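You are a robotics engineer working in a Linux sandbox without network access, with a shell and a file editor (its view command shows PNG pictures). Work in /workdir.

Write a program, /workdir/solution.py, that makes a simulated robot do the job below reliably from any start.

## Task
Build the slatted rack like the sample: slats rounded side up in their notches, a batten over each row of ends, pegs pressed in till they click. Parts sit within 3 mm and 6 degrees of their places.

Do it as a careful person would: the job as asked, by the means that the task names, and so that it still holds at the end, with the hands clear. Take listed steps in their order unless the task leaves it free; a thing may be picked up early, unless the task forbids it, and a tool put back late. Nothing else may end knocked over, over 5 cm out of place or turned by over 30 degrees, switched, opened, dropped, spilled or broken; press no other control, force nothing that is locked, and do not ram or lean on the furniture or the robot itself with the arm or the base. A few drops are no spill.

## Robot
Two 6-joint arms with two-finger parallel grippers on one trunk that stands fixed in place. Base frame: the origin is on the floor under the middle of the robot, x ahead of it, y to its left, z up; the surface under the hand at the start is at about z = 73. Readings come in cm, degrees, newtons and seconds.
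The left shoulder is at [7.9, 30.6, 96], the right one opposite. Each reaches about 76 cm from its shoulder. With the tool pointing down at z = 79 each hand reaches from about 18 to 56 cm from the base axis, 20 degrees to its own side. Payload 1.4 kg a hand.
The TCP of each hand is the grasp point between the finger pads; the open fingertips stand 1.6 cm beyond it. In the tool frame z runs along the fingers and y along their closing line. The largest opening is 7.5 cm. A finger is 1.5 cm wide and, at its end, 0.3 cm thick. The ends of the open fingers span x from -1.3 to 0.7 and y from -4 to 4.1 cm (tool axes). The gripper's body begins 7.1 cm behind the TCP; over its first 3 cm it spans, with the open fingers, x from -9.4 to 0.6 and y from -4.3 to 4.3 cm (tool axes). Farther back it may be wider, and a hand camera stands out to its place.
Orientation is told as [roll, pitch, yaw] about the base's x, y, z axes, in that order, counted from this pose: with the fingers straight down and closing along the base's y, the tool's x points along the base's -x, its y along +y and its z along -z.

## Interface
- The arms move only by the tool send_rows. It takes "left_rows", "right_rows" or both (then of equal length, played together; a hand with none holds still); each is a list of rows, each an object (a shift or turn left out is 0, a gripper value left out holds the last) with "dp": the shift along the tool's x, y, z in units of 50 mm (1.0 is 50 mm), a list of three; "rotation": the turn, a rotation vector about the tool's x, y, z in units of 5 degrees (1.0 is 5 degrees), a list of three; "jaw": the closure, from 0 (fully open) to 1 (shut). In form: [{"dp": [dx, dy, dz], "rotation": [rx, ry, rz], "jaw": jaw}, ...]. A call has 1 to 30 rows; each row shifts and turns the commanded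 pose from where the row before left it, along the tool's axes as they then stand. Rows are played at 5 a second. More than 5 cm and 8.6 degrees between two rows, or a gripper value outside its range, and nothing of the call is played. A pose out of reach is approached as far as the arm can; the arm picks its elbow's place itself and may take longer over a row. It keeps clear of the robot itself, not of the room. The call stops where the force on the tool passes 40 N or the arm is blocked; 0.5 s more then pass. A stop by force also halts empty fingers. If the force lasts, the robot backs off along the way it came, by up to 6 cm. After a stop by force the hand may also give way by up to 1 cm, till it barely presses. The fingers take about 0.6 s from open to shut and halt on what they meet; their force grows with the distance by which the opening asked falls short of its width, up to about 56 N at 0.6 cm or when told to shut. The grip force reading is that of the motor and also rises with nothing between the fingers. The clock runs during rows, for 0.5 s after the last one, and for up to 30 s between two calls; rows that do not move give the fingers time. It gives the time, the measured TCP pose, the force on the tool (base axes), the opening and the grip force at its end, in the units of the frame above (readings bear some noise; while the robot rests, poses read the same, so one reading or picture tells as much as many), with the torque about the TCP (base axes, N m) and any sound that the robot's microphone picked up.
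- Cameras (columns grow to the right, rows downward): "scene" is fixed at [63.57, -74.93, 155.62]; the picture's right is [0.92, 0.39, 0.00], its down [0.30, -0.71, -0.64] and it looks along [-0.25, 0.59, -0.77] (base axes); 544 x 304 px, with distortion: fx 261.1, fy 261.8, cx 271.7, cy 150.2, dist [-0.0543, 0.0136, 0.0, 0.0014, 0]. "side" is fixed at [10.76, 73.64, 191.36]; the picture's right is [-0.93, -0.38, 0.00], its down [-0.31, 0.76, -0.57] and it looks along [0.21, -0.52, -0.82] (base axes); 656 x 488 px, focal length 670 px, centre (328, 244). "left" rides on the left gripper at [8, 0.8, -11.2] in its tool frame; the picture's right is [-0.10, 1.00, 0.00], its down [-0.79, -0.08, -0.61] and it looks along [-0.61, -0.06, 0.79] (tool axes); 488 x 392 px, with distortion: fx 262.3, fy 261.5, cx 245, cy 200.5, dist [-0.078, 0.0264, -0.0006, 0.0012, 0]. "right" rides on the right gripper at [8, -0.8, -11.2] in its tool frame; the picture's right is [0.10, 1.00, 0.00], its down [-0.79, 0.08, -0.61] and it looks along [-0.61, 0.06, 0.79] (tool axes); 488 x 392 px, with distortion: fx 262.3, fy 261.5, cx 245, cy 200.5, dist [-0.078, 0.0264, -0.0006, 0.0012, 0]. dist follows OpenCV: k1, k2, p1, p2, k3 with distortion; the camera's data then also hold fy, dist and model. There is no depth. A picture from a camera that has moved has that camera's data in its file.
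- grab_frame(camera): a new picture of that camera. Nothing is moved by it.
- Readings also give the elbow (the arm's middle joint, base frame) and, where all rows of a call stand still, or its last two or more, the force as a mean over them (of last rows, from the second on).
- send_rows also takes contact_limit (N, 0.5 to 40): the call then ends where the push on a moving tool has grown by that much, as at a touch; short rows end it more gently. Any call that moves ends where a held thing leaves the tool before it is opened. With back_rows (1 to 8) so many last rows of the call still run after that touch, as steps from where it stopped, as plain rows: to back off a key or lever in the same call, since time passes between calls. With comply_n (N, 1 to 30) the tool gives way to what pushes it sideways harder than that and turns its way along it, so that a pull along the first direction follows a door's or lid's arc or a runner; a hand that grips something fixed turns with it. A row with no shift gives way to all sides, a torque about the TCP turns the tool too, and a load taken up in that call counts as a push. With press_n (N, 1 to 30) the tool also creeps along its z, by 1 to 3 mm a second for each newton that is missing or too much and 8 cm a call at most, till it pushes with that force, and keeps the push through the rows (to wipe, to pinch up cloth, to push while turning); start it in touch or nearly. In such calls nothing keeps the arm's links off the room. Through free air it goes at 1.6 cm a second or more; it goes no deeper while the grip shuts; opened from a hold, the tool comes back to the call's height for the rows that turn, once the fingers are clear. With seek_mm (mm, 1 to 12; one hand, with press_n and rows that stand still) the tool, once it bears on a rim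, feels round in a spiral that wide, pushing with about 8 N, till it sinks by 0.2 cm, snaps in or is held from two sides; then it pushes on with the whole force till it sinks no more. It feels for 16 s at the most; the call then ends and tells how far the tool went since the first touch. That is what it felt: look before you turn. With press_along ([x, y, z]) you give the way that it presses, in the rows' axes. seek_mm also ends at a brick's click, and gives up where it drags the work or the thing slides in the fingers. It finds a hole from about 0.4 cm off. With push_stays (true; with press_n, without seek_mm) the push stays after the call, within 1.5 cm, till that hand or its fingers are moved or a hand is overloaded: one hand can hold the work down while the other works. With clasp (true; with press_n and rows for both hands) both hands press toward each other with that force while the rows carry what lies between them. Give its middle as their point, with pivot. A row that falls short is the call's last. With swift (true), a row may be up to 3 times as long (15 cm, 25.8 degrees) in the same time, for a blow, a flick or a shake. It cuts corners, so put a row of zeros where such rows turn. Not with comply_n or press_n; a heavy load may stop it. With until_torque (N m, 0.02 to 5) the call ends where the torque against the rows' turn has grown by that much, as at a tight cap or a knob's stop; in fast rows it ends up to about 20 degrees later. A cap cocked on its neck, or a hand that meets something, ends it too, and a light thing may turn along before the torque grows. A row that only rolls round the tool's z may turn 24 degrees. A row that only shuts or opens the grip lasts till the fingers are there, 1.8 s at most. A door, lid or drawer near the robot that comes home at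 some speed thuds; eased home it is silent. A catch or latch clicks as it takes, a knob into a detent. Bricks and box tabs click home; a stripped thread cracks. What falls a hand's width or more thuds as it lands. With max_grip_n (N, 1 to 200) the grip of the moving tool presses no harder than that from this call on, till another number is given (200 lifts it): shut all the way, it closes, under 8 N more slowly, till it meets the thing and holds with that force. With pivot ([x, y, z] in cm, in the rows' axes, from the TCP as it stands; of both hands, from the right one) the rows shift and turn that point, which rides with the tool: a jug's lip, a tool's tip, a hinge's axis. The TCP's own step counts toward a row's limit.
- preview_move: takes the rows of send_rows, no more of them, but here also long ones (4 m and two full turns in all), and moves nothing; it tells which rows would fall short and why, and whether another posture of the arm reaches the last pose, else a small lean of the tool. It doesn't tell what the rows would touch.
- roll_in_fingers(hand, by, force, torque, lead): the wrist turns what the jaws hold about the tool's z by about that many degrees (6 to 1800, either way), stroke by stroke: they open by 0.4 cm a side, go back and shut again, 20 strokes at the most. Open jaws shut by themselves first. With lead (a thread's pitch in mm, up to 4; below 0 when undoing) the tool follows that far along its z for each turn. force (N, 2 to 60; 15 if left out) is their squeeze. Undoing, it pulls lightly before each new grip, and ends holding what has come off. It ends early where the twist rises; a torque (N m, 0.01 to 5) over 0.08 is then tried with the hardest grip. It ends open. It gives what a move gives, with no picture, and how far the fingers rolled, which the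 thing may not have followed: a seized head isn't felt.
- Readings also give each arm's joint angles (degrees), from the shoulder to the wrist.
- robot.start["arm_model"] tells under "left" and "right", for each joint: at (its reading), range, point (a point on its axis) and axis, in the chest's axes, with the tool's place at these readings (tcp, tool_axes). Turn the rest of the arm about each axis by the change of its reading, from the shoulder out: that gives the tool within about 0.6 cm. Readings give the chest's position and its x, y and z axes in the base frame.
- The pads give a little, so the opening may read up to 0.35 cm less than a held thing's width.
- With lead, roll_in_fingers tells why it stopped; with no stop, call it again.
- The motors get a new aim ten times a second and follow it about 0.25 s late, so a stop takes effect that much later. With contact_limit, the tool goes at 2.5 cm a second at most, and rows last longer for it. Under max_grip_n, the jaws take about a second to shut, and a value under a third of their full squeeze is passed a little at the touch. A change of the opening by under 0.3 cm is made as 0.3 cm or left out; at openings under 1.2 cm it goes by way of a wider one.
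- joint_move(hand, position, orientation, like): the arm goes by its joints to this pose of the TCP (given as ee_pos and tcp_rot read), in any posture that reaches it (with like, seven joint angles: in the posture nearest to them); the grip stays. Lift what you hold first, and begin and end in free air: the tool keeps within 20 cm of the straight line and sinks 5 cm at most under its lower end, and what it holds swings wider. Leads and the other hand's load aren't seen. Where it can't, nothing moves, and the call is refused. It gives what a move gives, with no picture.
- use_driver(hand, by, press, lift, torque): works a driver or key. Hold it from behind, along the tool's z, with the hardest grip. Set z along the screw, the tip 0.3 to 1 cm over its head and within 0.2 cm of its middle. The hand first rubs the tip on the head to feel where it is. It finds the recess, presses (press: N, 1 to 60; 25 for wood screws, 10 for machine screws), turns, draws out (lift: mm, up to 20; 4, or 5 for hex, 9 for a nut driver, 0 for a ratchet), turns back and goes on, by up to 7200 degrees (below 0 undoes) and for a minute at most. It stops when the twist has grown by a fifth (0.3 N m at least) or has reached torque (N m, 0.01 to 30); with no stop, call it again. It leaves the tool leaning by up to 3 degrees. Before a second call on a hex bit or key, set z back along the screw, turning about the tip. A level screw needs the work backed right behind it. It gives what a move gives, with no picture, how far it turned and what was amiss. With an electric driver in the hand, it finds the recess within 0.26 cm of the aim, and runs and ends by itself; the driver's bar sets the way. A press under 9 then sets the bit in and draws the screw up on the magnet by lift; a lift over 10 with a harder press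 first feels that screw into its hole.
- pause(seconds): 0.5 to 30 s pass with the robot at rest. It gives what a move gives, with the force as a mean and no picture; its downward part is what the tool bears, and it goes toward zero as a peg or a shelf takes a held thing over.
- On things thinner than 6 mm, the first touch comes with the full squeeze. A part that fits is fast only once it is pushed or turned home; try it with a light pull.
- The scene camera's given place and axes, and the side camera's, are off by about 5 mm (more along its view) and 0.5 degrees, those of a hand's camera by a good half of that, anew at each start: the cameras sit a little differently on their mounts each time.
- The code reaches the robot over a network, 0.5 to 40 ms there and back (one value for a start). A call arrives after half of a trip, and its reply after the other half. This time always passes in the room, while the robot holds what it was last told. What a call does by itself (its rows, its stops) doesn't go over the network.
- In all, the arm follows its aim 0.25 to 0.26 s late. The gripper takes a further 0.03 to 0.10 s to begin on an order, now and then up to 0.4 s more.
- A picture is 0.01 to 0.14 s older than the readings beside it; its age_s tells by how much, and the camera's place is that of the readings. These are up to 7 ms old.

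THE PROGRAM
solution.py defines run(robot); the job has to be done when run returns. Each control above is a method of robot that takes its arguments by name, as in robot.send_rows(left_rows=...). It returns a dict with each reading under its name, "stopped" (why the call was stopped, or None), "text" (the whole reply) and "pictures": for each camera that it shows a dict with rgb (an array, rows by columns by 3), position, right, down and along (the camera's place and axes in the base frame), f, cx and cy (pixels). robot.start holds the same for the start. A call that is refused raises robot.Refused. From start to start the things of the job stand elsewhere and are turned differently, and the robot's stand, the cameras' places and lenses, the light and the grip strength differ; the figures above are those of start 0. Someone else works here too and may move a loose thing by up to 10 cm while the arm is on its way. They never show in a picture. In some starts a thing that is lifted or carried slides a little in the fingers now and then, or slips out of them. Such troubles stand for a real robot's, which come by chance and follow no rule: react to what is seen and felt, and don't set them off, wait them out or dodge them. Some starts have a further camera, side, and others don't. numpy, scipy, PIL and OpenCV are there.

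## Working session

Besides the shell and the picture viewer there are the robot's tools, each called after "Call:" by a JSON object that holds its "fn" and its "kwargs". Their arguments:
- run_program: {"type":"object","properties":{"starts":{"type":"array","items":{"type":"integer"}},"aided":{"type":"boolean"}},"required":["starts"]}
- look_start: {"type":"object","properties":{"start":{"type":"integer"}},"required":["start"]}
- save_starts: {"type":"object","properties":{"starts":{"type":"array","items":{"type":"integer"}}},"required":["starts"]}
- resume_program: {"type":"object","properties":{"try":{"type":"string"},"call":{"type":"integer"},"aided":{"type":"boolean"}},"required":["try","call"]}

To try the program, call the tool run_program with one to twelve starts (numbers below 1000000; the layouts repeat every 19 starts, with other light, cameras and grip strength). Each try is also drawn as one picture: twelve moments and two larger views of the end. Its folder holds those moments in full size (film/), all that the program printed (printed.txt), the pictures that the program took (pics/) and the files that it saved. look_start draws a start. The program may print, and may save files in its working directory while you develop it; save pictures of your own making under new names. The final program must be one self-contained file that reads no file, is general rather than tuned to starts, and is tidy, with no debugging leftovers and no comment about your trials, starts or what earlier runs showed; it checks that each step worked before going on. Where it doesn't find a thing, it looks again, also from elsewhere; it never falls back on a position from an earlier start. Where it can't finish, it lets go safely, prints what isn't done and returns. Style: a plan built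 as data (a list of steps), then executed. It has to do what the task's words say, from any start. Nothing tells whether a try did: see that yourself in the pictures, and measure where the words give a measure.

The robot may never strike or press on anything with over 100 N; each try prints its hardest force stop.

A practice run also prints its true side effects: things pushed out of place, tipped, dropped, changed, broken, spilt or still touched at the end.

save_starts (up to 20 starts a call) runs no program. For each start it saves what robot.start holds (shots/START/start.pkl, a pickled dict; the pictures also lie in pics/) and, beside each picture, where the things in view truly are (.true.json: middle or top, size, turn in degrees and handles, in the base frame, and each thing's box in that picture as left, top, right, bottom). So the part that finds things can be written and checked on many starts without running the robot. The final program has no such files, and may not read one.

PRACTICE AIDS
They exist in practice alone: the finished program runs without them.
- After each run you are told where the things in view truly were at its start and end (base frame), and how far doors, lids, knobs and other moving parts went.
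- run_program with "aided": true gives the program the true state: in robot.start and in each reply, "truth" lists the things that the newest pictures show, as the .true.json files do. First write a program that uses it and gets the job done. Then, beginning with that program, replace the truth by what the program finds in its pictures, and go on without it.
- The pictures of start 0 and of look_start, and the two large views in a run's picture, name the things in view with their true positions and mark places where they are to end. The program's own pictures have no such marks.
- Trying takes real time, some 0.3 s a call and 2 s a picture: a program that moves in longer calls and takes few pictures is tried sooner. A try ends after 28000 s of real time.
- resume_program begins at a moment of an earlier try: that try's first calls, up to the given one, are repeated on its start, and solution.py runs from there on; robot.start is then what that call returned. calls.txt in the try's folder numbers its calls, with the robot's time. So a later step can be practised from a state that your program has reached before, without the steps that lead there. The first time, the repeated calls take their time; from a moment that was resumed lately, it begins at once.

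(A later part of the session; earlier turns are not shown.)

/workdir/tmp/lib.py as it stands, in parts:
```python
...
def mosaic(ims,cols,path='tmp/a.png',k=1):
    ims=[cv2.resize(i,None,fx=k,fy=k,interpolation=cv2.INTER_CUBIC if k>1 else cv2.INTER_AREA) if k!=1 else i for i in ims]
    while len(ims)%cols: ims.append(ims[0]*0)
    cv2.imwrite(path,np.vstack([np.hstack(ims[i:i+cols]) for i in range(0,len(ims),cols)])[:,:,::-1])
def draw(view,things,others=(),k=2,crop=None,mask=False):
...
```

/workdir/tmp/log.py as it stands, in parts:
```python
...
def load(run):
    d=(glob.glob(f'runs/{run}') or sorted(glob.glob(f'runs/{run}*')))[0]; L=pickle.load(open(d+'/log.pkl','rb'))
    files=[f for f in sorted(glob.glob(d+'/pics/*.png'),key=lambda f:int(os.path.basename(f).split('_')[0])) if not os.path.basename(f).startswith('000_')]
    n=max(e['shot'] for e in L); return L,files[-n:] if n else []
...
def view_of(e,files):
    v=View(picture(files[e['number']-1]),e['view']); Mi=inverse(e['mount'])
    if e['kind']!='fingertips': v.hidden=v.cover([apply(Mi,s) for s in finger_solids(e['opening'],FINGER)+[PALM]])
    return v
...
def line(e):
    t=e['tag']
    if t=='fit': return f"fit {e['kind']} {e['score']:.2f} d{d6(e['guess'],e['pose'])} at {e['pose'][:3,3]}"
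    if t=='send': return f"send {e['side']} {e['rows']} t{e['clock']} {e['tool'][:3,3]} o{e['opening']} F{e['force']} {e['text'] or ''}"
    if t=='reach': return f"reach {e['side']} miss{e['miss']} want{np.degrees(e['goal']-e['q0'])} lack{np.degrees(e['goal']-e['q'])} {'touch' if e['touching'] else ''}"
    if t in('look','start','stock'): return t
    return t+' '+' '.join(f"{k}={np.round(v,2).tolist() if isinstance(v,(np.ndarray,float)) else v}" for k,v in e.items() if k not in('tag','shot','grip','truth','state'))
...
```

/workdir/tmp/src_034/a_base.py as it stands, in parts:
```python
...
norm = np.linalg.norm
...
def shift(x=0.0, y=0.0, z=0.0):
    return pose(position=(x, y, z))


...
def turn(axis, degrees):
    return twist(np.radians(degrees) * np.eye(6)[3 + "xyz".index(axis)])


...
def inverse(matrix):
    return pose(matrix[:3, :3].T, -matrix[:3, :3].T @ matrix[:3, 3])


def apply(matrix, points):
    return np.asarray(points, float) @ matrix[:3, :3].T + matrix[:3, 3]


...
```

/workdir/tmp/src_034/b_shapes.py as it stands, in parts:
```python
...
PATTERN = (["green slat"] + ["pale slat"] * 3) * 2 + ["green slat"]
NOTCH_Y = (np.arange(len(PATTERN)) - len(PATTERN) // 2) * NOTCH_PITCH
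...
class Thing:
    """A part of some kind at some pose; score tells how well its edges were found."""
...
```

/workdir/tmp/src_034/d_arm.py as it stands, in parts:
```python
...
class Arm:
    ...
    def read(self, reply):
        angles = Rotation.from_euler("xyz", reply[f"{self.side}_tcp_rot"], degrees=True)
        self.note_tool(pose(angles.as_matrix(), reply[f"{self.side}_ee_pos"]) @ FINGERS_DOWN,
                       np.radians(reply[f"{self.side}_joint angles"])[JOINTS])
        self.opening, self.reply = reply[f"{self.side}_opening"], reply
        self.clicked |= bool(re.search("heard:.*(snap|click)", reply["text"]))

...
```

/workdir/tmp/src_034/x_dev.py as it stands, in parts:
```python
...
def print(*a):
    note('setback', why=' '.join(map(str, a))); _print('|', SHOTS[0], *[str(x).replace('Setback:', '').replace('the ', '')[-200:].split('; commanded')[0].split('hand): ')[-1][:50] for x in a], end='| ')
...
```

```bash
cd /workdir; python tmp/log.py 034_start15 list 100 160 fetch relay setback spotted place | cut -c1-170
```

```text
109 spotted kind=batten x=42.8 y=-8.0 yaw=-86 likelihood=0.877526581287384 score=1.0
109 spotted kind=batten x=35.6 y=0.4 yaw=88 likelihood=0.840082585811615 score=1.0
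109 spotted kind=batten x=35.2 y=-18.4 yaw=88 likelihood=0.392545223236084 score=0.12
109 spotted kind=batten x=36.0 y=19.2 yaw=-90 likelihood=0.37767305970191956 score=0.02
109 spotted kind=green slat x=48.0 y=23.6 yaw=-3 likelihood=0.721589982509613 score=0.58
109 spotted kind=pale slat x=60.9 y=25.7 yaw=-3 likelihood=0.6822012066841125 score=0.48
109 spotted kind=pale slat x=55.8 y=40.4 yaw=-27 likelihood=0.6050390005111694 score=0.83
109 spotted kind=pale slat x=28.8 y=53.3 yaw=-90 likelihood=0.4199015200138092 score=0.11
109 spotted kind=pale slat x=34.5 y=44.9 yaw=0 likelihood=0.4138087332248688 score=0.2
109 spotted kind=pale slat x=38.1 y=-34.9 yaw=-90 likelihood=0.3983231782913208 score=0.08
109 spotted kind=peg x=36.4 y=-46.4 yaw=270 likelihood=0.9566224813461304 score=0.45
109 spotted kind=peg x=48.0 y=-40.2 yaw=120 likelihood=0.8140697479248047 score=0.57
109 spotted kind=peg x=42.8 y=-46.2 yaw=330 likelihood=0.8028745055198669 score=0.84
109 spotted kind=peg x=28.2 y=44.8 yaw=195 likelihood=0.6650872230529785 score=0.3
109 spotted kind=peg x=38.6 y=-42.4 yaw=0 likelihood=0.5771637558937073 score=0.21
109 spotted kind=peg x=43.2 y=-30.4 yaw=330 likelihood=0.5770537853240967 score=0.52
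109 spotted kind=peg x=61.2 y=-62.4 yaw=60 likelihood=0.4936654567718506 score=0.17
109 spotted kind=peg x=38.2 y=-28.0 yaw=15 likelihood=0.4907837510108948 score=0.3
109 spotted kind=peg x=38.4 y=-39.8 yaw=270 likelihood=0.4740000367164612 score=0.25
119 spotted kind=batten x=36.0 y=0.4 yaw=-90 likelihood=0.8779287338256836 score=1.0
119 spotted kind=batten x=43.2 y=-8.4 yaw=-86 likelihood=0.818171501159668 score=0.98
119 spotted kind=batten x=36.0 y=19.2 yaw=-90 likelihood=0.4018855094909668 score=0.02
119 spotted kind=batten x=41.6 y=10.4 yaw=-86 likelihood=0.39929893612861633 score=0.03
119 spotted kind=green slat x=48.3 y=23.3 yaw=-3 likelihood=0.7344310879707336 score=0.93
119 spotted kind=green slat x=36.0 y=8.9 yaw=87 likelihood=0.31398478150367737 score=0.01
119 spotted kind=green slat x=37.8 y=23.9 yaw=-3 likelihood=0.30674585700035095 score=0.05
119 spotted kind=pale slat x=60.6 y=25.7 yaw=0 likelihood=0.6448277831077576 score=0.56
119 spotted kind=pale slat x=55.2 y=40.7 yaw=-27 likelihood=0.5488797426223755 score=0.79
119 spotted kind=pale slat x=28.5 y=60.5 yaw=-90 likelihood=0.4134020507335663 score=0.07
119 spotted kind=pale slat x=15.9 y=60.8 yaw=-87 likelihood=0.35740140080451965 score=0.35
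119 spotted kind=peg x=36.0 y=-46.8 yaw=270 likelihood=0.7624999284744263 score=0.54
119 spotted kind=peg x=48.6 y=-40.4 yaw=120 likelihood=0.6914365887641907 score=0.5
119 spotted kind=peg x=17.4 y=11.2 yaw=270 likelihood=0.6057454347610474 score=0.0
119 spotted kind=peg x=43.4 y=-46.4 yaw=330 likelihood=0.5709040760993958 score=0.6
119 spotted kind=peg x=15.4 y=59.4 yaw=285 likelihood=0.5223674774169922 score=0.1
119 spotted kind=peg x=43.6 y=-30.4 yaw=330 likelihood=0.48021939396858215 score=0.59
119 spotted kind=peg x=38.8 y=-28.0 yaw=0 likelihood=0.46937763690948486 score=0.51
119 spotted kind=peg x=42.2 y=-42.2 yaw=195 likelihood=0.44665005803108215 score=0.26
119 place name=seat_slat slat 7 from the right
119 relay side=left cost=4.72 direct=24.27 yaw=0 lean=12 skew=0 at=[55.24, 40.75, 72.82] to=[52.0, 18.0, 73.04] heading=0.0
122 fetch side=left cost=4.16 least=1.67 along=-5 yaw=0 lean=32 at=[51.93, 18.04, 72.91]
129 place name=seat_slat slat 8 from the right
129 relay side=left cost=0.0 direct=20.0 yaw=0 lean=22 skew=0 at=[60.25, 26.15, 73.03] to=[52.0, 18.0, 73.04] heading=0.0
130 setback why=Setback: the pale slat is not where it was
140 spotted kind=batten x=42.8 y=-8.0 yaw=-86 likelihood=0.8699362277984619 score=1.0
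140 spotted kind=batten x=35.6 y=0.4 yaw=88 likelihood=0.8472025990486145 score=1.0
140 spotted kind=batten x=35.2 y=-18.4 yaw=88 likelihood=0.3890685439109802 score=0.07
140 spotted kind=batten x=41.2 y=10.8 yaw=-86 likelihood=0.37957459688186646 score=0.01
140 spotted kind=green slat x=48.0 y=23.6 yaw=-3 likelihood=0.7440309524536133 score=0.63
140 spotted kind=pale slat x=60.9 y=25.7 yaw=-3 likelihood=0.6905048489570618 score=0.65
140 spotted kind=pale slat x=28.8 y=60.5 yaw=-90 likelihood=0.4366873502731323 score=0.08
140 spotted kind=pale slat x=34.5 y=44.6 yaw=0 likelihood=0.4276881217956543 score=0.26
140 spotted kind=peg x=36.4 y=-46.4 yaw=270 likelihood=0.9429985284805298 score=0.32
140 spotted kind=peg x=48.0 y=-40.2 yaw=120 likelihood=0.8182849287986755 score=0.58
140 spotted kind=peg x=42.8 y=-46.2 yaw=330 likelihood=0.8144715428352356 score=0.77
140 spotted kind=peg x=28.4 y=44.8 yaw=195 likelihood=0.65965735912323 score=0.31
140 spotted kind=peg x=38.6 y=-42.2 yaw=0 likelihood=0.5859135985374451 score=0.18
140 spotted kind=peg x=43.0 y=-30.2 yaw=330 likelihood=0.5779814720153809 score=0.61
140 spotted kind=peg x=62.0 y=-62.6 yaw=135 likelihood=0.5574803948402405 score=0.1
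140 spotted kind=peg x=38.2 y=-28.0 yaw=15 likelihood=0.489489883184433 score=0.39
140 spotted kind=peg x=38.4 y=-39.8 yaw=270 likelihood=0.4712968170642853 score=0.2
150 spotted kind=batten x=36.0 y=0.4 yaw=-90 likelihood=0.828619658946991 score=1.0
150 spotted kind=batten x=42.8 y=-7.6 yaw=-86 likelihood=0.7979744672775269 score=1.0
150 spotted kind=batten x=36.0 y=19.2 yaw=-90 likelihood=0.4040888249874115 score=0.01
150 spotted kind=batten x=41.6 y=11.2 yaw=-86 likelihood=0.3841610252857208 score=0.02
150 spotted kind=green slat x=48.3 y=23.3 yaw=-3 likelihood=0.7187636494636536 score=0.94
150 spotted kind=green slat x=36.0 y=8.9 yaw=87 likelihood=0.3184681832790375 score=0.01
150 spotted kind=green slat x=37.8 y=23.9 yaw=-3 likelihood=0.30392986536026 score=0.05
150 spotted kind=pale slat x=60.6 y=25.7 yaw=0 likelihood=0.6313256621360779 score=0.71
150 spotted kind=pale slat x=28.8 y=60.5 yaw=-90 likelihood=0.3953033983707428 score=0.08
150 spotted kind=peg x=36.0 y=-46.8 yaw=270 likelihood=0.7891700267791748 score=0.39
150 spotted kind=peg x=48.4 y=-40.2 yaw=120 likelihood=0.6965121626853943 score=0.61
150 spotted kind=peg x=17.4 y=11.6 yaw=270 likelihood=0.6429170370101929 score=0.0
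150 spotted kind=peg x=43.2 y=-46.4 yaw=330 likelihood=0.6003438830375671 score=0.71
150 spotted kind=peg x=15.2 y=60.8 yaw=285 likelihood=0.5049210786819458 score=0.21
150 spotted kind=peg x=43.6 y=-30.4 yaw=330 likelihood=0.4854453504085541 score=0.6
150 spotted kind=peg x=38.6 y=-28.2 yaw=15 likelihood=0.4718520939350128 score=0.38
150 spotted kind=peg x=15.4 y=67.4 yaw=165 likelihood=0.4527921676635742 score=0.27
150 spotted kind=peg x=42.0 y=-42.2 yaw=195 likelihood=0.446909099817276 score=0.38
150 place name=seat_slat slat 8 from the right
150 relay side=left cost=1.0 direct=24.03 yaw=0 lean=22 skew=0 at=[60.27, 26.18, 73.01] to=[52.0, 18.0, 73.04] heading=0.0
153 fetch side=left cost=0.0 least=0.0 along=-4 yaw=0 lean=22 at=[51.82, 18.02, 73.04]
154 setback why=Setback: the pale slat is not where it was
```

```bash
cd /workdir; python tmp/log.py 034_start15 show 130 154 175 200 k=1 cols=2;  python tmp/log.py 034_start15 list 130 130 fit | cut -c1-150; python tmp/log.py 034_start15 list 154 154 fit | cut -c1-150
```

```text
130 fit pale slat 0.22 d[ 0.76 -0.37 -0.53 -0.75 -0.5   0.61] at [60.99 25.74 72.49]
154 fit pale slat 0.10 d[-1.05 -0.01 -0.59 -0.19 -0.52  0.05] at [50.77 18.02 72.45]
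```

View /workdir/tmp/a.png

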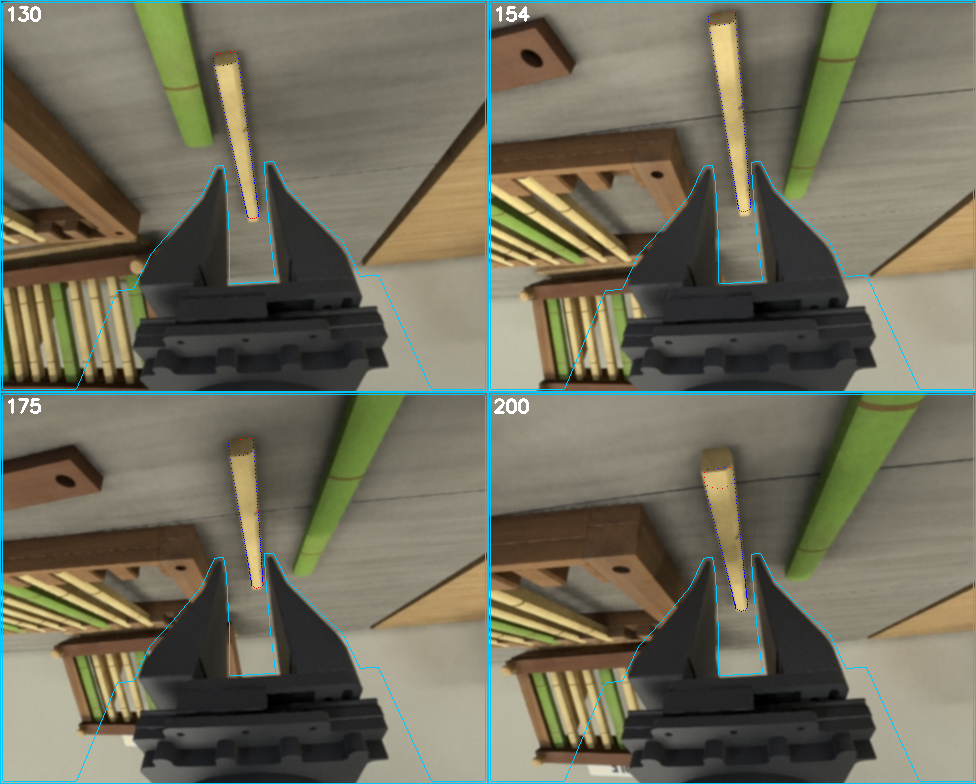

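```bash
cd /workdir; cat > tmp/t3.py <<'E'
exec(open('/workdir/tmp/log.py').read().split("if __name__")[0])
L,files=load('034_start15')
for n in (20,130,154,200,242,260,474):
    e=[e for e in L if e['tag']=='look' and e['shot']==n][0]
    print(n,[t for t in e['truth'] if 'slat' in t['name'].lower()][:12] if n==130 else '')
    print([(t['name'][:12],t.get('middle',t.get('top')),t.get('size'),t.get('turn'),t.get('tilt')) for t in e['truth'] if 'slat' in t['name'].lower() and ('pale' in t['name'] or 'narrow' in t['name'] or 1)][:12])
E
python tmp/t3.py | cut -c1-1800; python tmp/log.py 034_start15 show 154 200 k=4 cols=2 "crop=(180,0,300,130)"
```

```text
20 
[('wide green s', None, [2.0, 18.6, 1.2], None, 0), ('narrow pale ', None, [1.3, 18.6, 1.2], None, 0), ('narrow pale ', None, [1.3, 18.6, 1.2], None, 0), ('narrow pale ', None, [1.3, 18.6, 1.2], None, 0), ('wide green s', None, [2.0, 18.6, 1.2], None, 0), ('narrow pale ', None, [1.3, 18.6, 1.2], None, 0), ('narrow pale ', None, [1.3, 18.6, 1.2], None, 0), ('narrow pale ', None, [1.3, 18.6, 1.2], None, 0), ('wide green s', None, [2.0, 18.6, 1.2], None, 0)]
130 [{'name': 'wide green slat', 'centre': [48.1, 22.3, 73.6], 'size': [2.0, 18.6, 1.2], 'yaw': -95.0, 'tilt': 0, 'foot_top_z': [73.0, 74.2]}, {'name': 'narrow pale slat', 'centre': [57.2, 1.1, 75.4], 'size': [1.3, 18.6, 1.2], 'yaw': -93.0, 'tilt': 0, 'foot_top_z': [74.8, 76.0]}, {'name': 'narrow pale slat', 'centre': [57.1, -2.1, 75.4], 'size': [1.3, 18.6, 1.2], 'yaw': -93.0, 'tilt': 0, 'foot_top_z': [74.8, 76.0]}, {'name': 'narrow pale slat', 'centre': [60.8, 24.3, 73.6], 'size': [1.3, 18.6, 1.2], 'yaw': 88.0, 'tilt': 90, 'foot_top_z': [73.0, 74.3]}, {'name': 'wide green slat', 'centre': [56.9, -5.5, 75.4], 'size': [2.0, 18.6, 1.2], 'yaw': -93.0, 'tilt': 0, 'foot_top_z':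 [74.8, 76.0]}, {'name': 'narrow pale slat', 'centre': [56.7, -8.8, 75.4], 'size': [1.3, 18.6, 1.2], 'yaw': -93.0, 'tilt': 0, 'foot_top_z': [74.8, 76.0]}, {'name': 'narrow pale slat', 'centre': [56.5, -12.2, 75.4], 'size': [1.3, 18.6, 1.2], 'yaw': -93.0, 'tilt': 0, 'foot_top_z': [74.8, 76.0]}, {'name': 'narrow pale slat', 'centre': [56.3, -15.5, 75.4], 'size': [1.3, 18.6, 1.2], 'yaw': -93.0, 'tilt': 0, 'foot_top_z': [74.8, 76.0]}, {'name': 'wide green slat', 'centre': [56.1, -18.8, 75.4], 'size': [2.0, 18.6, 1.2], 'yaw': 87.0, 'tilt': 0, 'foot_top_z': [74.8, 76.0]}]
[('wide green s', None, [2.0, 18.6, 1.2], None, 0), ('narrow pale ', None, [1.3, 18.6, 1.2], None, 0), ('narrow pale ', None, [1.3, 18.6, 1.2], None, 0), ('narrow pale ', None, [1.3, 18.6, 1.2], None, 90), ('wide green s', None, [2.0, 18.6, 1.2], None, 0), ('narrow pale ', None, [1.3, 18.6, 1.2], None, 0), ('narrow pale ', None, [1.3, 18.6, 1.2], None, 0), ('narrow pale ', None, [1.3, 18.6, 1.2], None, 0), ('wide green s', None, [2.0, 18.6, 1.2], None, 0)]
154 
[('wide green s', None, [2.0, 18.6, 1.2], None, 0), ('narrow pale ', None, [1.3, 18.6, 1.2], None, 0), ('narrow pale ', None, [1.3, 18.6, 1.2], None, 0), ('narrow pale ', None, [1.3, 18.6, 1.2], None, 90), ('wide green s', None, [2.0, 18.6, 1.2], None, 0), ('narrow pale ', None, [1.3, 18.6, 1.2], None, 0), ('narrow pale ', None, [1.3, 18.6, 1.2], None, 0), ('narrow pale ', None, [1.3, 18.6, 1.2], None, 0), ('wide green s', None, [2.0, 18.6, 1.2], None, 0)]
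200 
[('wide green s', None, [2.0, 18.6, 1.2], None, 0), ('narrow pale ', None, [1.3, 18.6, 1.2], None, 0), ('narrow pale ', None, [1.3, 18.6, 1.2], None, 0), ('narrow pale ', None, [1.3, 18.6, 1.2], None, 90), ('wide green s', None, [2.0, 18.6, 1.2], None, 0), ('narrow pale ', None, [1.3, 18.6, 1.2], None, 0), ('narrow pale ', None, [1.3, 18.6, 1.2], None, 0), ('narrow pale ', None, [1.3, 18.6, 1.2], None, 0), ('wide green s', None, [2.0, 18.6, 1.2], None, 0)]
242 
[('wide green s', None, [2.0, 18.6, 1.2], None, 0), ('narrow pale ', None, [1.3, 18.6, 1.2], None, 0), ('narrow pale ', None, [1.3, 18.6, 1.2], None, 0), ('narrow pale ', None, [1.3, 18.6, 1.2], None, 90), ('wide green s', None, [2.0, 18.6, 1.2], None, 0), ('narrow pale ', None, [1.3, 18.6, 1.2], None, 0), ('narrow pale ', None, [1.3, 18.6, 1.2], None, 0), ('narrow pale ', None, [1.3, 18.6, 1.2], None, 0), ('wide green s', None, [2.0, 18.6, 1.2], None, 0)]
260 
[('wide green s', None, [2.0, 18.6, 1.2], None, 0), ('narrow pale ', None, [1.3, 18.6, 1.2], None, 0), ('narrow pale ', None, [1.3, 18.6, 1.2], None, 0), ('narrow pale ', None, [1.3, 18.6, 1.2], None, 90), ('wide green s', None, [2.0, 18.6, 1.2], None, 0), ('narrow pale ', None, [1.3, 18.6, 1.2], None, 0), ('narrow pale ', None, [1.3, 18.6, 1.2], None, 0), ('narrow pale ', None, [1.3, 18.6, 1.2], None, 0), ('wide green s', None, [2.0, 18.6, 1.2], None, 0)]
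474 
[('wide green s', None, [2.0, 18.6, 1.2], None, 0), ('narrow pale ', None, [1.3, 18.6, 1.2], None, 0), ('narrow pale ', None, [1.3, 18.6, 1.2], None, 0), ('narrow pale ', None, [1.3, 18.6, 1.2], None, 90), ('wide green s', None, [2.0, 18.6, 1.2], None, 0), ('narrow pale ', None, [1.3, 18.6, 1.2], None, 0), ('narrow pale ', None, [1.3, 18.6, 1.2], None, 0), ('narrow pale ', None, [1.3, 18.6, 1.2], None, 0), ('wide green s', None, [2.0, 18.6, 1.2], None, 0)]
```

View /workdir/tmp/a.png

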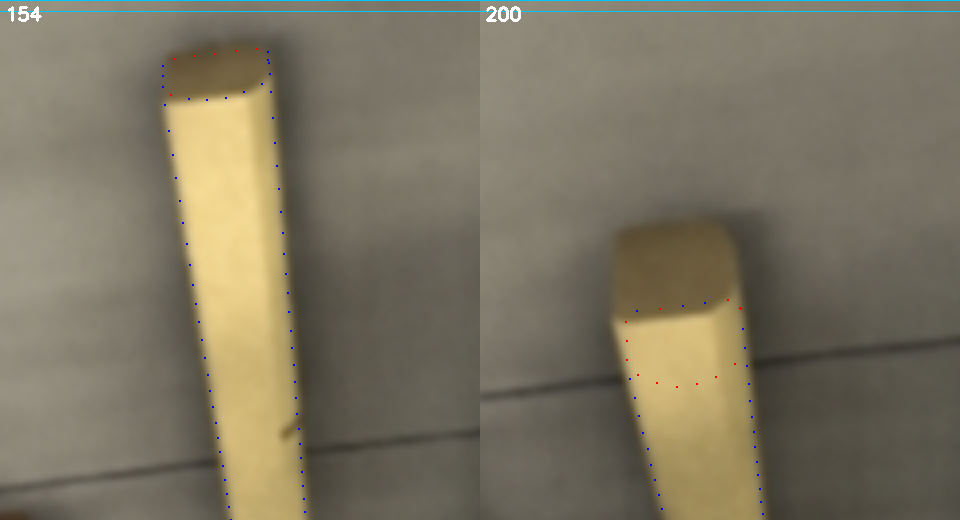

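```bash
cd /workdir; cat > tmp/t3.py <<'E'
exec(open('/workdir/tmp/log.py').read().split("if __name__")[0])
np.set_printoptions(precision=1,suppress=True,linewidth=200)
def rel(truth):
    fr=[t for t in truth if 'frame' in t['name']]
    if not fr: return []
    f=fr[0]; yaw=(f['yaw']+90+90)%180-90; F=shift(*f['centre'][:2],73)@turn('z',yaw)
    return [(t['name'],apply(inverse(F),t['centre']),round((t['yaw']-f['yaw']+90)%180-90),t['tilt']) for t in truth if any(k in t['name'] for k in('slat','batten','peg')) and 'sample' not in t['name'] and 'frame' not in t['name']]
if __name__=='__main__':
  for s in range(13,25):
    L,files=load(f'034_start{s}')
    out=[]
    for i,e in enumerate(L):
        if e['tag']=='setback' and any(k in e['why'] for k in('left the tool','notches')):
            nxt=[x for x in L[i:] if x['tag']=='look' and x['truth']][2:6]
            seen={}
            for x in nxt:
                for n,c,y,t in rel(x['truth']):
                    if t>1 or ('slat' in n and (abs(c[2]-2.38)>.15 and abs(c[2]-.6)>.15)): seen[(n,round(c[1]))]=(n[:6],c,y,t)
            print(s,e['shot'],e['why'][9:45],[v for v in seen.values() if not v[0].startswith('peg') and 'peg' not in v[0] and v[1][0]<15])
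E
python tmp/t3.py | sed 's/array//g' | cut -c1-420
```

```text
13 85 the slat 7 from the right does not l [('narrow', ([0.1, 6.8, 3. ]), 0, 4), ('wooden', ([ -3.5, -33.8,   0.9]), 14, 89), ('wooden', ([-21.2, -12. ,   0.9]), 6, 89), ('wooden', ([-20.8, -17.7,   0.7]), -52, 79), ('wooden', ([ -8.5, -36.8,   0.7]), -55, 79)]
13 112 stopped in row 9 (right hand): the h [('narrow', ([0.1, 6.8, 3. ]), 0, 4), ('wooden', ([ -3.5, -33.9,   0.9]), 14, 89), ('wooden', ([-21.2, -12.1,   0.9]), 6, 89), ('wooden', ([-20.8, -17.8,   0.7]), -52, 79), ('wooden', ([ -8.5, -36.9,   0.7]), -55, 79)]
15 68 stopped in row 9 (left hand): the he [('wooden', ([-12. , -43.2,   0.9]), 58, 89), ('wooden', ([-19.5, -44.1,   0.9]), 2, 89), ('wooden', ([ -9. , -35. ,   0.7]), 30, 79), ('wooden', ([-12.2, -27.2,   0.7]), 62, 79)]
15 99 stopped in row 8 (left hand): the he [('narrow', ([ 2.4, 30. ,  0.6]), 1, 90), ('wooden', ([-12. , -43.2,   0.9]), 58, 89), ('wooden', ([-19.5, -44.1,   0.9]), 2, 89), ('wooden', ([ -9. , -35. ,   0.7]), 30, 79), ('wooden', ([-12.2, -27.2,   0.7]), 62, 79)]
16 93 the slat 6 from the right does not l [('narrow', ([0.4, 3.2, 3. ]), 0, 4), ('wooden', ([-24.7, -10.5,   0.9]), -28, 89), ('wooden', ([-22.9, -31.8,   0.9]), 35, 90), ('wooden', ([-16.8, -45.6,   0.7]), 31, 79), ('wooden', ([ -9.9, -27.7,   0.7]), 3, 79)]
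16 115 stopped in row 9 (left hand): the he [('narrow', ([0.4, 3.2, 3. ]), 0, 4), ('wooden', ([-24.7, -10.5,   0.9]), -28, 89), ('wooden', ([-22.9, -31.8,   0.9]), 35, 90), ('wooden', ([-16.8, -45.6,   0.7]), 31, 79), ('wooden', ([ -9.9, -27.7,   0.7]), 3, 79)]
19 117 the slat 7 from the right does not l [('narrow', ([0.4, 6.8, 3. ]), 1, 4), ('narrow', ([ 0.2, -3.3,  3. ]), 1, 4), ('wooden', ([ -7.8, -36.3,   0.9]), 31, 89), ('wooden', ([-24.6,  -1.8,   0.9]), 10, 89), ('wooden', ([-25.3, -13.2,   0.7]), 75, 75), ('wooden', ([-10.6, -28. ,   0.7]), -40, 79)]
19 153 the slat does not go into its notche [('narrow', ([0.4, 6.7, 3. ]), 0, 4), ('narrow', ([ 0.2, -3.3,  3. ]), 1, 4), ('wooden', ([ -7.8, -36.3,   0.9]), 31, 89), ('wooden', ([-24.6,  -1.8,   0.9]), 10, 89), ('wooden', ([-25.3, -13.2,   0.7]), 75, 75), ('wooden', ([-10.6, -28. ,   0.7]), -40, 79)]
19 190 the slat does not go into its notche [('narrow', ([1.1, 6.9, 3. ]), 0, 4), ('narrow', ([ 0.2, -3.3,  3. ]), 1, 4), ('wooden', ([ -7.8, -36.3,   0.9]), 31, 89), ('wooden', ([-24.6,  -1.8,   0.9]), 10, 89), ('wooden', ([-25.3, -13.2,   0.7]), 75, 75), ('wooden', ([-10.6, -28. ,   0.7]), -40, 79)]
22 47 the slat 4 from the right does not l [('narrow', ([ 0.3, -3.3,  3. ]), 0, 4), ('wooden', ([-23.3, -28.1,   0.9]), -68, 89), ('wooden', ([  6.5, -47.4,   0.9]), -78, 89), ('wooden', ([-25.7, -41.8,   0.7]), -20, 79), ('wooden', ([-13.8, -24.1,   0.7]), 64, 79)]
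23 33 the slat 2 from the right does not l [('narrow', ([  0.5, -10. ,   3. ]), 0, 4), ('wooden', ([  5.3, -45.8,   0.9]), -2, 89), ('wooden', ([-21.8, -23.7,   0.9]), 48, 89), ('wooden', ([ -6.8, -38.3,   0.7]), 41, 79), ('wooden', ([ -0.1, -40.1,   0.7]), 55, 79)]
23 72 the slat 4 from the right does not l [('narrow', ([ 0.5, -3.4,  3. ]), 0, 4), ('narrow', ([  0.6, -10. ,   3. ]), 0, 4), ('wooden', ([  5.4, -45.8,   0.9]), -2, 89), ('wooden', ([-21.7, -23.7,   0.9]), 48, 89), ('wooden', ([ -6.7, -38.3,   0.7]), 41, 79), ('wooden', ([ -0. , -40.1,   0.7]), 55, 79)]
23 145 the slat 7 from the right does not l [('narrow', ([0.3, 6.8, 3. ]), 1, 4), ('narrow', ([ 0.5, -3.4,  3. ]), 0, 4), ('narrow', ([  0.6, -10.1,   3. ]), 0, 4), ('wooden', ([  5.4, -45.8,   0.9]), -2, 89), ('wooden', ([-21.7, -23.7,   0.9]), 48, 89), ('wooden', ([ -6.7, -38.3,   0.7]), 41, 79), ('wooden', ([ -0. , -40.1,   0.7]), 55, 79)]
```

```bash
cd /workdir; cat > tmp/t4.py <<'E'
exec(open('/workdir/tmp/t3.py').read().split("if __name__=='__main__'")[0])
np.set_printoptions(precision=2,suppress=True,linewidth=200)
rows=[]
for run in sys.argv[1:]:
  for d in sorted(glob.glob(f'runs/{run}*')):
    L,files=load(d.split('/')[-1]); name=None
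    for i,e in enumerate(L):
        if e['tag']=='place': name=e['name']
        if e['tag']=='look' and e['truth']: truth=e['truth']
        if e['tag']=='fetch': lean=e['lean'];along=e['along']
        if name and name.startswith('seat') and e['tag'] in('steer','peck','seated'):
            k=int(name.split()[2])-1
            c=[r for r in rel(truth) if 'slat' in r[0] and abs(r[1][1]-NOTCH_Y[k])<1 and abs(r[1][0])<3]
            c=max(c,key=lambda r:r[1][2]) if c else None
            if e['tag']=='steer': st=(c,e['miss'])
            if e['tag']=='peck': pk=(c,e['miss'])
            if e['tag']=='seated' and c and st[0] and pk[0]:
                rows.append((c[1][2]>2.6,d[-2:],e['shot'],PATTERN[k][0],lean,along,st[0][1][0]-0.4-st[1][:,0].mean(),st[1][:,0].mean(),st[0][1][2]-(1.75+.6+2.2)-st[1][:,2].mean(),pk[0][1][0],pk[1][:,0].mean(),pk[0][1][2],pk[0][3],pk[1][:,2],c[1][0]))
print('bad run shot kind lean along | est err x, miss x, est err z | peck true x, est x, true z, tilt, est z | final x')
for r in rows:
    if r[0] or r[11]>2.7: print(*[np.round(v,2) for v in r[:3] if not isinstance(v,str)],r[1],*[v if isinstance(v,str) else np.round(v,2) for v in r[3:]])
for k in 'pg':
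    a=np.array([r[6:12] for r in rows if not r[0] and r[3]==k]); print(k,len(a),a.mean(0),a.std(0))
E
python tmp/t4.py 034
```

```text
bad run shot kind lean along | est err x, miss x, est err z | peck true x, est x, true z, tilt, est z | final xTraceback (most recent call last):
    return bound(*args, **kwds)
numpy._core._exceptions._UFuncOutputCastingError: Cannot cast ufunc 'multiply' output from dtype('float64') to dtype('bool') with casting rule 'same_kind'

During handling of the above exception, another exception occurred:

Traceback (most recent call last):
  File "/workdir/tmp/t4.py", line 21, in <module>
    if r[0] or r[11]>2.7: print(*[np.round(v,2) for v in r[:3] if not isinstance(v,str)],r[1],*[v if isinstance(v,str) else np.round(v,2) for v in r[3:]])
                                  ~~~~~~~~^^^^^
numpy._core._exceptions._UFuncOutputCastingError: Cannot cast ufunc 'multiply' output from dtype('float64') to dtype('bool') with casting rule 'same_kind'
```

```bash
cd /workdir; sed -i 's/rows.append((c\[1\]\[2\]>2.6,/rows.append((int(c[1][2]>2.6),/' tmp/t4.py; python tmp/t4.py 034
```

```text
bad run shot kind lean along | est err x, miss x, est err z | peck true x, est x, true z, tilt, est z | final x
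1 85 13 p 22 -4 0.02 0.08 0.73 0.1 -0.2 3.2 5 [ 0.28 -0.12] 0.1
0 96 15 p 22 -4 0.09 0.15 -0.11 0.13 0.0 2.7 1 [0.49 0.32] 0.12
0 231 15 p 22 -4 -0.5 -0.13 0.26 -0.03 0.44 3.0 90 [0.3  0.52] -0.03
1 93 16 p 22 -4 0.19 0.09 0.7 0.38 0.11 3.5 5 [0.43 0.44] 0.39
1 96 19 p 32 -4 0.06 -0.17 0.54 0.19 -0.04 3.2 4 [0.26 0.24] 0.18
1 117 19 p 22 -4 0.09 -0.05 0.67 0.34 0.16 3.4 5 [0.33 0.36] 0.44
1 47 22 p 32 -4 0.18 -0.18 0.48 0.3 0.09 3.2 4 [0.39 0.39] 0.3
1 33 23 p 22 -4 0.13 -0.05 0.74 0.48 0.15 3.4 6 [0.29 0.29] 0.47
1 72 23 p 32 -5 0.17 -0.21 0.5 0.46 0.21 3.2 4 [0.35 0.37] 0.46
0 100 23 g 32 -4 0.08 -0.08 -0.11 0.1 0.02 2.7 0 [0.43 0.4 ] 0.1
1 145 23 p 22 -4 0.17 0.01 0.69 0.28 0.02 3.5 5 [0.48 0.39] 0.28
0 77 24 p 22 -4 -0.04 -0.04 0.8 0.04 -0.19 3.2 5 [ 0.2  -0.11] 0.14
p 61 [ 0.04 -0.02 -0.07  0.08 -0.    2.49] [0.09 0.12 0.16 0.06 0.07 0.14]
g 34 [ 0.04 -0.05 -0.06  0.07  0.01  2.49] [0.05 0.09 0.04 0.06 0.02 0.08]
```

```bash
cd /workdir; cat > tmp/t5.py <<'E'
exec(open('/workdir/tmp/t3.py').read().split("if __name__=='__main__'")[0])
np.set_printoptions(precision=2,suppress=True,linewidth=200)
def seq(run,a,b):
    L,files=load(run); print('==',run)
    for e in L:
        if a<=e['shot']<=b:
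            if e['tag']=='look': truth=e['truth']
            if e['tag']=='fit' and 'slat' in e['kind']:
                t=min((t for t in truth if 'slat' in t['name']),key=lambda t:norm(t['centre']-e['pose'][:3,3]))
                print(e['shot'],'fit %.2f'%e['score'],e['reach'],'est tilt %.1f'%np.degrees(np.arcsin(e['pose'][2,0])),'guess %.1f'%np.degrees(np.arcsin(e['guess'][2,0])),'true',t['tilt'],t['foot_top_z'],'d',np.array(t['centre'])-apply(e['pose'],(0,0,.6)))
            if e['tag'] in('steer','peck','seated','fetch'): print(e['shot'],line(e)[:110])
a=sys.argv[1:]
for i in range(0,len(a),3): seq(a[i],int(a[i+1]),int(a[i+2]))
E
python tmp/t5.py 034_start13 77 85 034_start23 25 33 034_start22 39 47
```

```text
== 034_start13
77 fit 1.00 4 est tilt -0.4 guess -0.4 true 0 [74.8, 76.0] d [-0.3   0.96  0.61]
77 peck miss=[[-0.03, -0.02, 0.17], [-0.03, -0.0, 0.15]]
78 fit 1.00 10 est tilt -0.2 guess -0.3 true 0 [74.8, 76.0] d [-0.43  1.04  0.59]
78 seated miss=[[0.06, -0.0, 0.06], [0.06, -0.03, 0.09]]
78 fetch side=left cost=0.0 least=0.0 along=-4 yaw=0 lean=22 at=[43.87, 29.95, 72.23]
79 fit 1.00 20 est tilt 0.7 guess 0.2 true 0 [73.0, 74.2] d [-0.67  0.69  0.51]
80 fit 0.98 7 est tilt 0.7 guess 0.7 true 0 [73.0, 74.2] d [-0.63  0.87  0.52]
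81 fit 0.26 10 est tilt 1.7 guess 0.7 true 0 [77.4, 78.6] d [-0.91  0.86  0.25]
81 fit 0.69 10 est tilt -5.1 guess -5.3 true 0 [77.4, 78.6] d [-0.78  0.97  1.22]
82 fit 0.80 4 est tilt 2.6 guess 2.7 true 9 [77.6, 81.6] d [-0.21  1.26  1.52]
82 steer miss=[[-0.06, -0.14, 1.34], [-0.06, -0.0, 1.19]]
83 fit 0.80 4 est tilt 3.1 guess 3.2 true 9 [76.1, 80.3] d [-0.22  1.09  1.5 ]
83 steer miss=[[0.08, -0.03, -0.09], [0.08, -0.09, -0.06]]
84 fit 0.30 4 est tilt -0.6 guess -0.5 true 5 [74.8, 77.7] d [-0.16  1.1   1.45]
84 fit 0.82 10 est tilt -1.6 guess -0.5 true 5 [74.8, 77.7] d [-0.05  1.11  1.51]
84 peck miss=[[-0.2, 0.01, 0.28], [-0.2, 0.03, -0.12]]
85 fit 1.00 10 est tilt 3.6 guess -0.3 true 4 [74.8, 77.2] d [-0.36  1.02  0.62]
85 seated miss=[[0.16, 0.03, 0.02], [0.12, 0.16, 1.27]]
== 034_start23
25 fit 0.67 10 est tilt -0.1 guess -0.0 true 0 [74.8, 76.0] d [ 0.98  0.81 -0.27]
25 seated miss=[[-0.03, 0.08, 0.11], [-0.03, 0.05, 0.08]]
25 fetch side=right cost=0.0 least=0.0 along=-4 yaw=0 lean=22 at=[61.67, -40.52, 72.97]
26 fit 0.91 20 est tilt 0.3 guess 0.4 true 0 [73.0, 74.2] d [ 1.23  0.83 -0.21]
27 fit 0.91 7 est tilt 0.0 guess 0.3 true 0 [73.0, 74.2] d [ 1.32  0.86 -0.25]
28 fit 0.40 10 est tilt -0.3 guess -0.2 true 0 [76.9, 78.3] d [ 1.31  1.01 -0.45]
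28 fit 0.42 10 est tilt -6.4 guess -6.2 true 0 [76.9, 78.3] d [1.49 0.87 0.26]
28 fit 0.02 10 est tilt 2.3 guess 5.8 true 0 [76.9, 78.3] d [ 1.28  1.07 -0.77]
28 fit 0.21 10 est tilt -8.2 guess -14.2 true 0 [76.9, 78.3] d [0.93 0.94 0.23]
28 fit 0.33 10 est tilt 8.2 guess 13.8 true 0 [76.9, 78.3] d [ 1.65  1.09 -1.15]
28 fit 0.01 10 est tilt -15.9 guess -25.2 true 0 [76.9, 78.3] d [1.35 0.86 1.13]
28 fit 0.06 10 est tilt 24.9 guess 24.8 true 0 [76.9, 78.3] d [ 1.32  0.98 -2.5 ]
29 fit 0.48 4 est tilt 2.8 guess 2.8 true 9 [77.5, 81.6] d [1.12 0.61 0.61]
29 fit 0.42 10 est tilt 2.8 guess 2.8 true 9 [77.5, 81.6] d [1.08 0.61 0.63]
29 fit 0.42 10 est tilt 2.7 guess -3.2 true 9 [77.5, 81.6] d [1.08 0.6  0.65]
29 fit 0.40 10 est tilt 9.0 guess 8.8 true 9 [77.5, 81.6] d [ 1.01  0.73 -0.11]
29 fit 0.08 10 est tilt -3.4 guess -11.2 true 9 [77.5, 81.6] d [0.74 0.53 1.04]
29 fit 0.02 10 est tilt 14.7 guess 16.8 true 9 [77.5, 81.6] d [ 1.55  0.67 -0.48]
29 fit 0.24 10 est tilt -19.2 guess -22.2 true 0 [74.8, 76.0] d [ 1.57 -2.35 -1.41]
29 fit 0.05 10 est tilt 24.0 guess 27.8 true 9 [77.5, 81.6] d [ 1.45  0.64 -1.43]
29 steer miss=[[-0.29, -0.13, 1.44], [-0.28, -0.12, 1.23]]
30 fit 0.79 4 est tilt 3.3 guess 3.2 true 9 [76.0, 80.2] d [1.19 0.5  0.59]
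30 steer miss=[[-0.13, -0.14, -0.13], [-0.13, -0.18, -0.16]]
31 fit 0.79 4 est tilt 3.7 guess 3.6 true 10 [75.9, 80.2] d [1.1  0.54 0.62]
31 steer miss=[[-0.05, 0.02, -0.23], [-0.05, 0.05, -0.15]]
32 fit 1.00 4 est tilt 0.1 guess 0.1 true 6 [74.8, 77.9] d [1.28 0.51 0.68]
32 peck miss=[[0.15, 0.01, 0.29], [0.15, -0.05, 0.29]]
33 fit 0.84 10 est tilt 4.5 guess 0.1 true 4 [74.8, 77.3] d [ 1.27  0.64 -0.38]
33 seated miss=[[0.19, 0.03, 0.05], [0.14, -0.07, 1.47]]
== 034_start22
39 fit 0.96 4 est tilt -0.1 guess -0.1 true 0 [74.8, 76.0] d [ 0.42  0.25 -0.2 ]
39 peck miss=[[-0.03, -0.02, 0.18], [-0.03, -0.04, 0.08]]
40 fit 1.00 10 est tilt 0.4 guess 0.1 true 0 [74.8, 76.0] d [ 0.37  0.22 -0.13]
40 seated miss=[[0.03, -0.01, -0.02], [0.03, -0.04, 0.08]]
40 fetch side=left cost=1.67 least=0.0 along=-4 yaw=0 lean=32 at=[53.72, 17.06, 72.98]
41 fit 0.98 20 est tilt -0.1 guess 0.2 true 0 [73.0, 74.2] d [0.49 0.26 0.11]
42 fit 0.98 7 est tilt -0.2 guess -0.1 true 0 [73.0, 74.2] d [0.5  0.26 0.05]
43 fit 0.91 10 est tilt -1.1 guess -0.8 true 1 [76.9, 78.3] d [ 0.57  0.31 -0.06]
44 fit 0.38 4 est tilt 3.1 guess 3.1 true 3 [77.7, 80.0] d [ 0.53  0.32 -0.2 ]
44 fit 0.15 10 est tilt 3.1 guess 3.1 true 3 [77.7, 80.0] d [ 0.54  0.32 -0.21]
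44 fit 0.87 10 est tilt -0.5 guess -2.9 true 3 [77.7, 80.0] d [0.62 0.43 0.29]
44 steer miss=[[-0.34, 0.23, 1.49], [-0.31, -0.18, 0.29]]
45 fit 0.90 4 est tilt 3.1 guess 3.1 true 7 [76.1, 79.6] d [0.53 0.38 0.24]
45 steer miss=[[-0.18, 0.0, -0.1], [-0.17, 0.03, -0.15]]
46 fit 1.00 4 est tilt -0.2 guess -0.2 true 4 [75.0, 77.4] d [0.58 0.47 0.29]
46 peck miss=[[0.09, 0.02, 0.39], [0.09, 0.06, 0.39]]
47 fit 0.93 10 est tilt 3.5 guess -0.1 true 4 [74.8, 77.2] d [ 0.4   0.36 -0.35]
47 seated miss=[[0.32, 0.05, 0.16], [0.28, 0.17, 1.33]]
```

```bash
cd /workdir; cat > tmp/t6.py <<'E'
exec(open('/workdir/tmp/log.py').read().split("if __name__")[0])
ims=[]
for run,n in (('034_start13',81),('034_start23',28),('034_start23',29),('034_start22',44)):
    L,files=load(run); e=[e for e in L if e['tag']=='fit' and e['number']==n and 'slat' in e['kind']][0]
    v=view_of(e,files); others=[Thing(*o) for o in e['others']]
    ims.append(cv2.resize(draw(v,[Thing(e['kind'],e['guess'])],others,3,(165,0,325,260),True),None,fx=1,fy=1))
mosaic(ims,4)
E
python tmp/t6.py; grep -n "def draw" -A22 tmp/lib.py
```

```text
9:def draw(view,things,others=(),k=2,crop=None,mask=False):
10-    im=cv2.resize(np.clip(view.image-4,0,255).astype(np.uint8),None,fx=k,fy=k,interpolation=cv2.INTER_CUBIC)
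11-    if mask:
12-        cs,_=cv2.findContours(cv2.resize(view.hidden,None,fx=k,fy=k,interpolation=0),cv2.RETR_LIST,cv2.CHAIN_APPROX_SIMPLE); cv2.drawContours(im,cs,-1,(0,200,255),1)
13-    for t in things:
14-        idx,steps,sides=expected_edges(view,t,list(others)+list(things))
15-        if not len(idx): continue
16-        px,ac,_=image_edges(view,t,idx); off=find_edges(view,t,px,ac,steps,sides,2)
17-        for p,o in zip(px,off):
18-            x,y=((p+.5)*k-.5).round().astype(int); im[max(y-(k>1),0):y+1,max(x-(k>1),0):x+1]=(0,0,255) if abs(o)<0.9 else (255,0,0)
19-    if crop: im=im[crop[1]*k:crop[3]*k,crop[0]*k:crop[2]*k]
20-    return im
21-def true_things(tr):
22-    out=[]
23-    for t in tr:
24-        n=t['name']; x,y,z=t['centre']
25-        if 'frame' in n: out.append(Thing('frame',shift(x,y,z-1.5)@turn('z',(t['yaw']+180)%180-90)))
26-        elif 'slat' in n: out.append(Thing('green slat' if 'green' in n else 'pale slat',shift(x,y,z-.6)@turn('z',(t['yaw']+180)%180-90)))
27-        elif 'batten' in n: out.append(Thing('batten',shift(x,y,z-.5)@turn('z',t['yaw'])))
28-        else: out.append(Thing('peg',shift(x,y,z)@turn('z',t['yaw'])))
29-    return out
```

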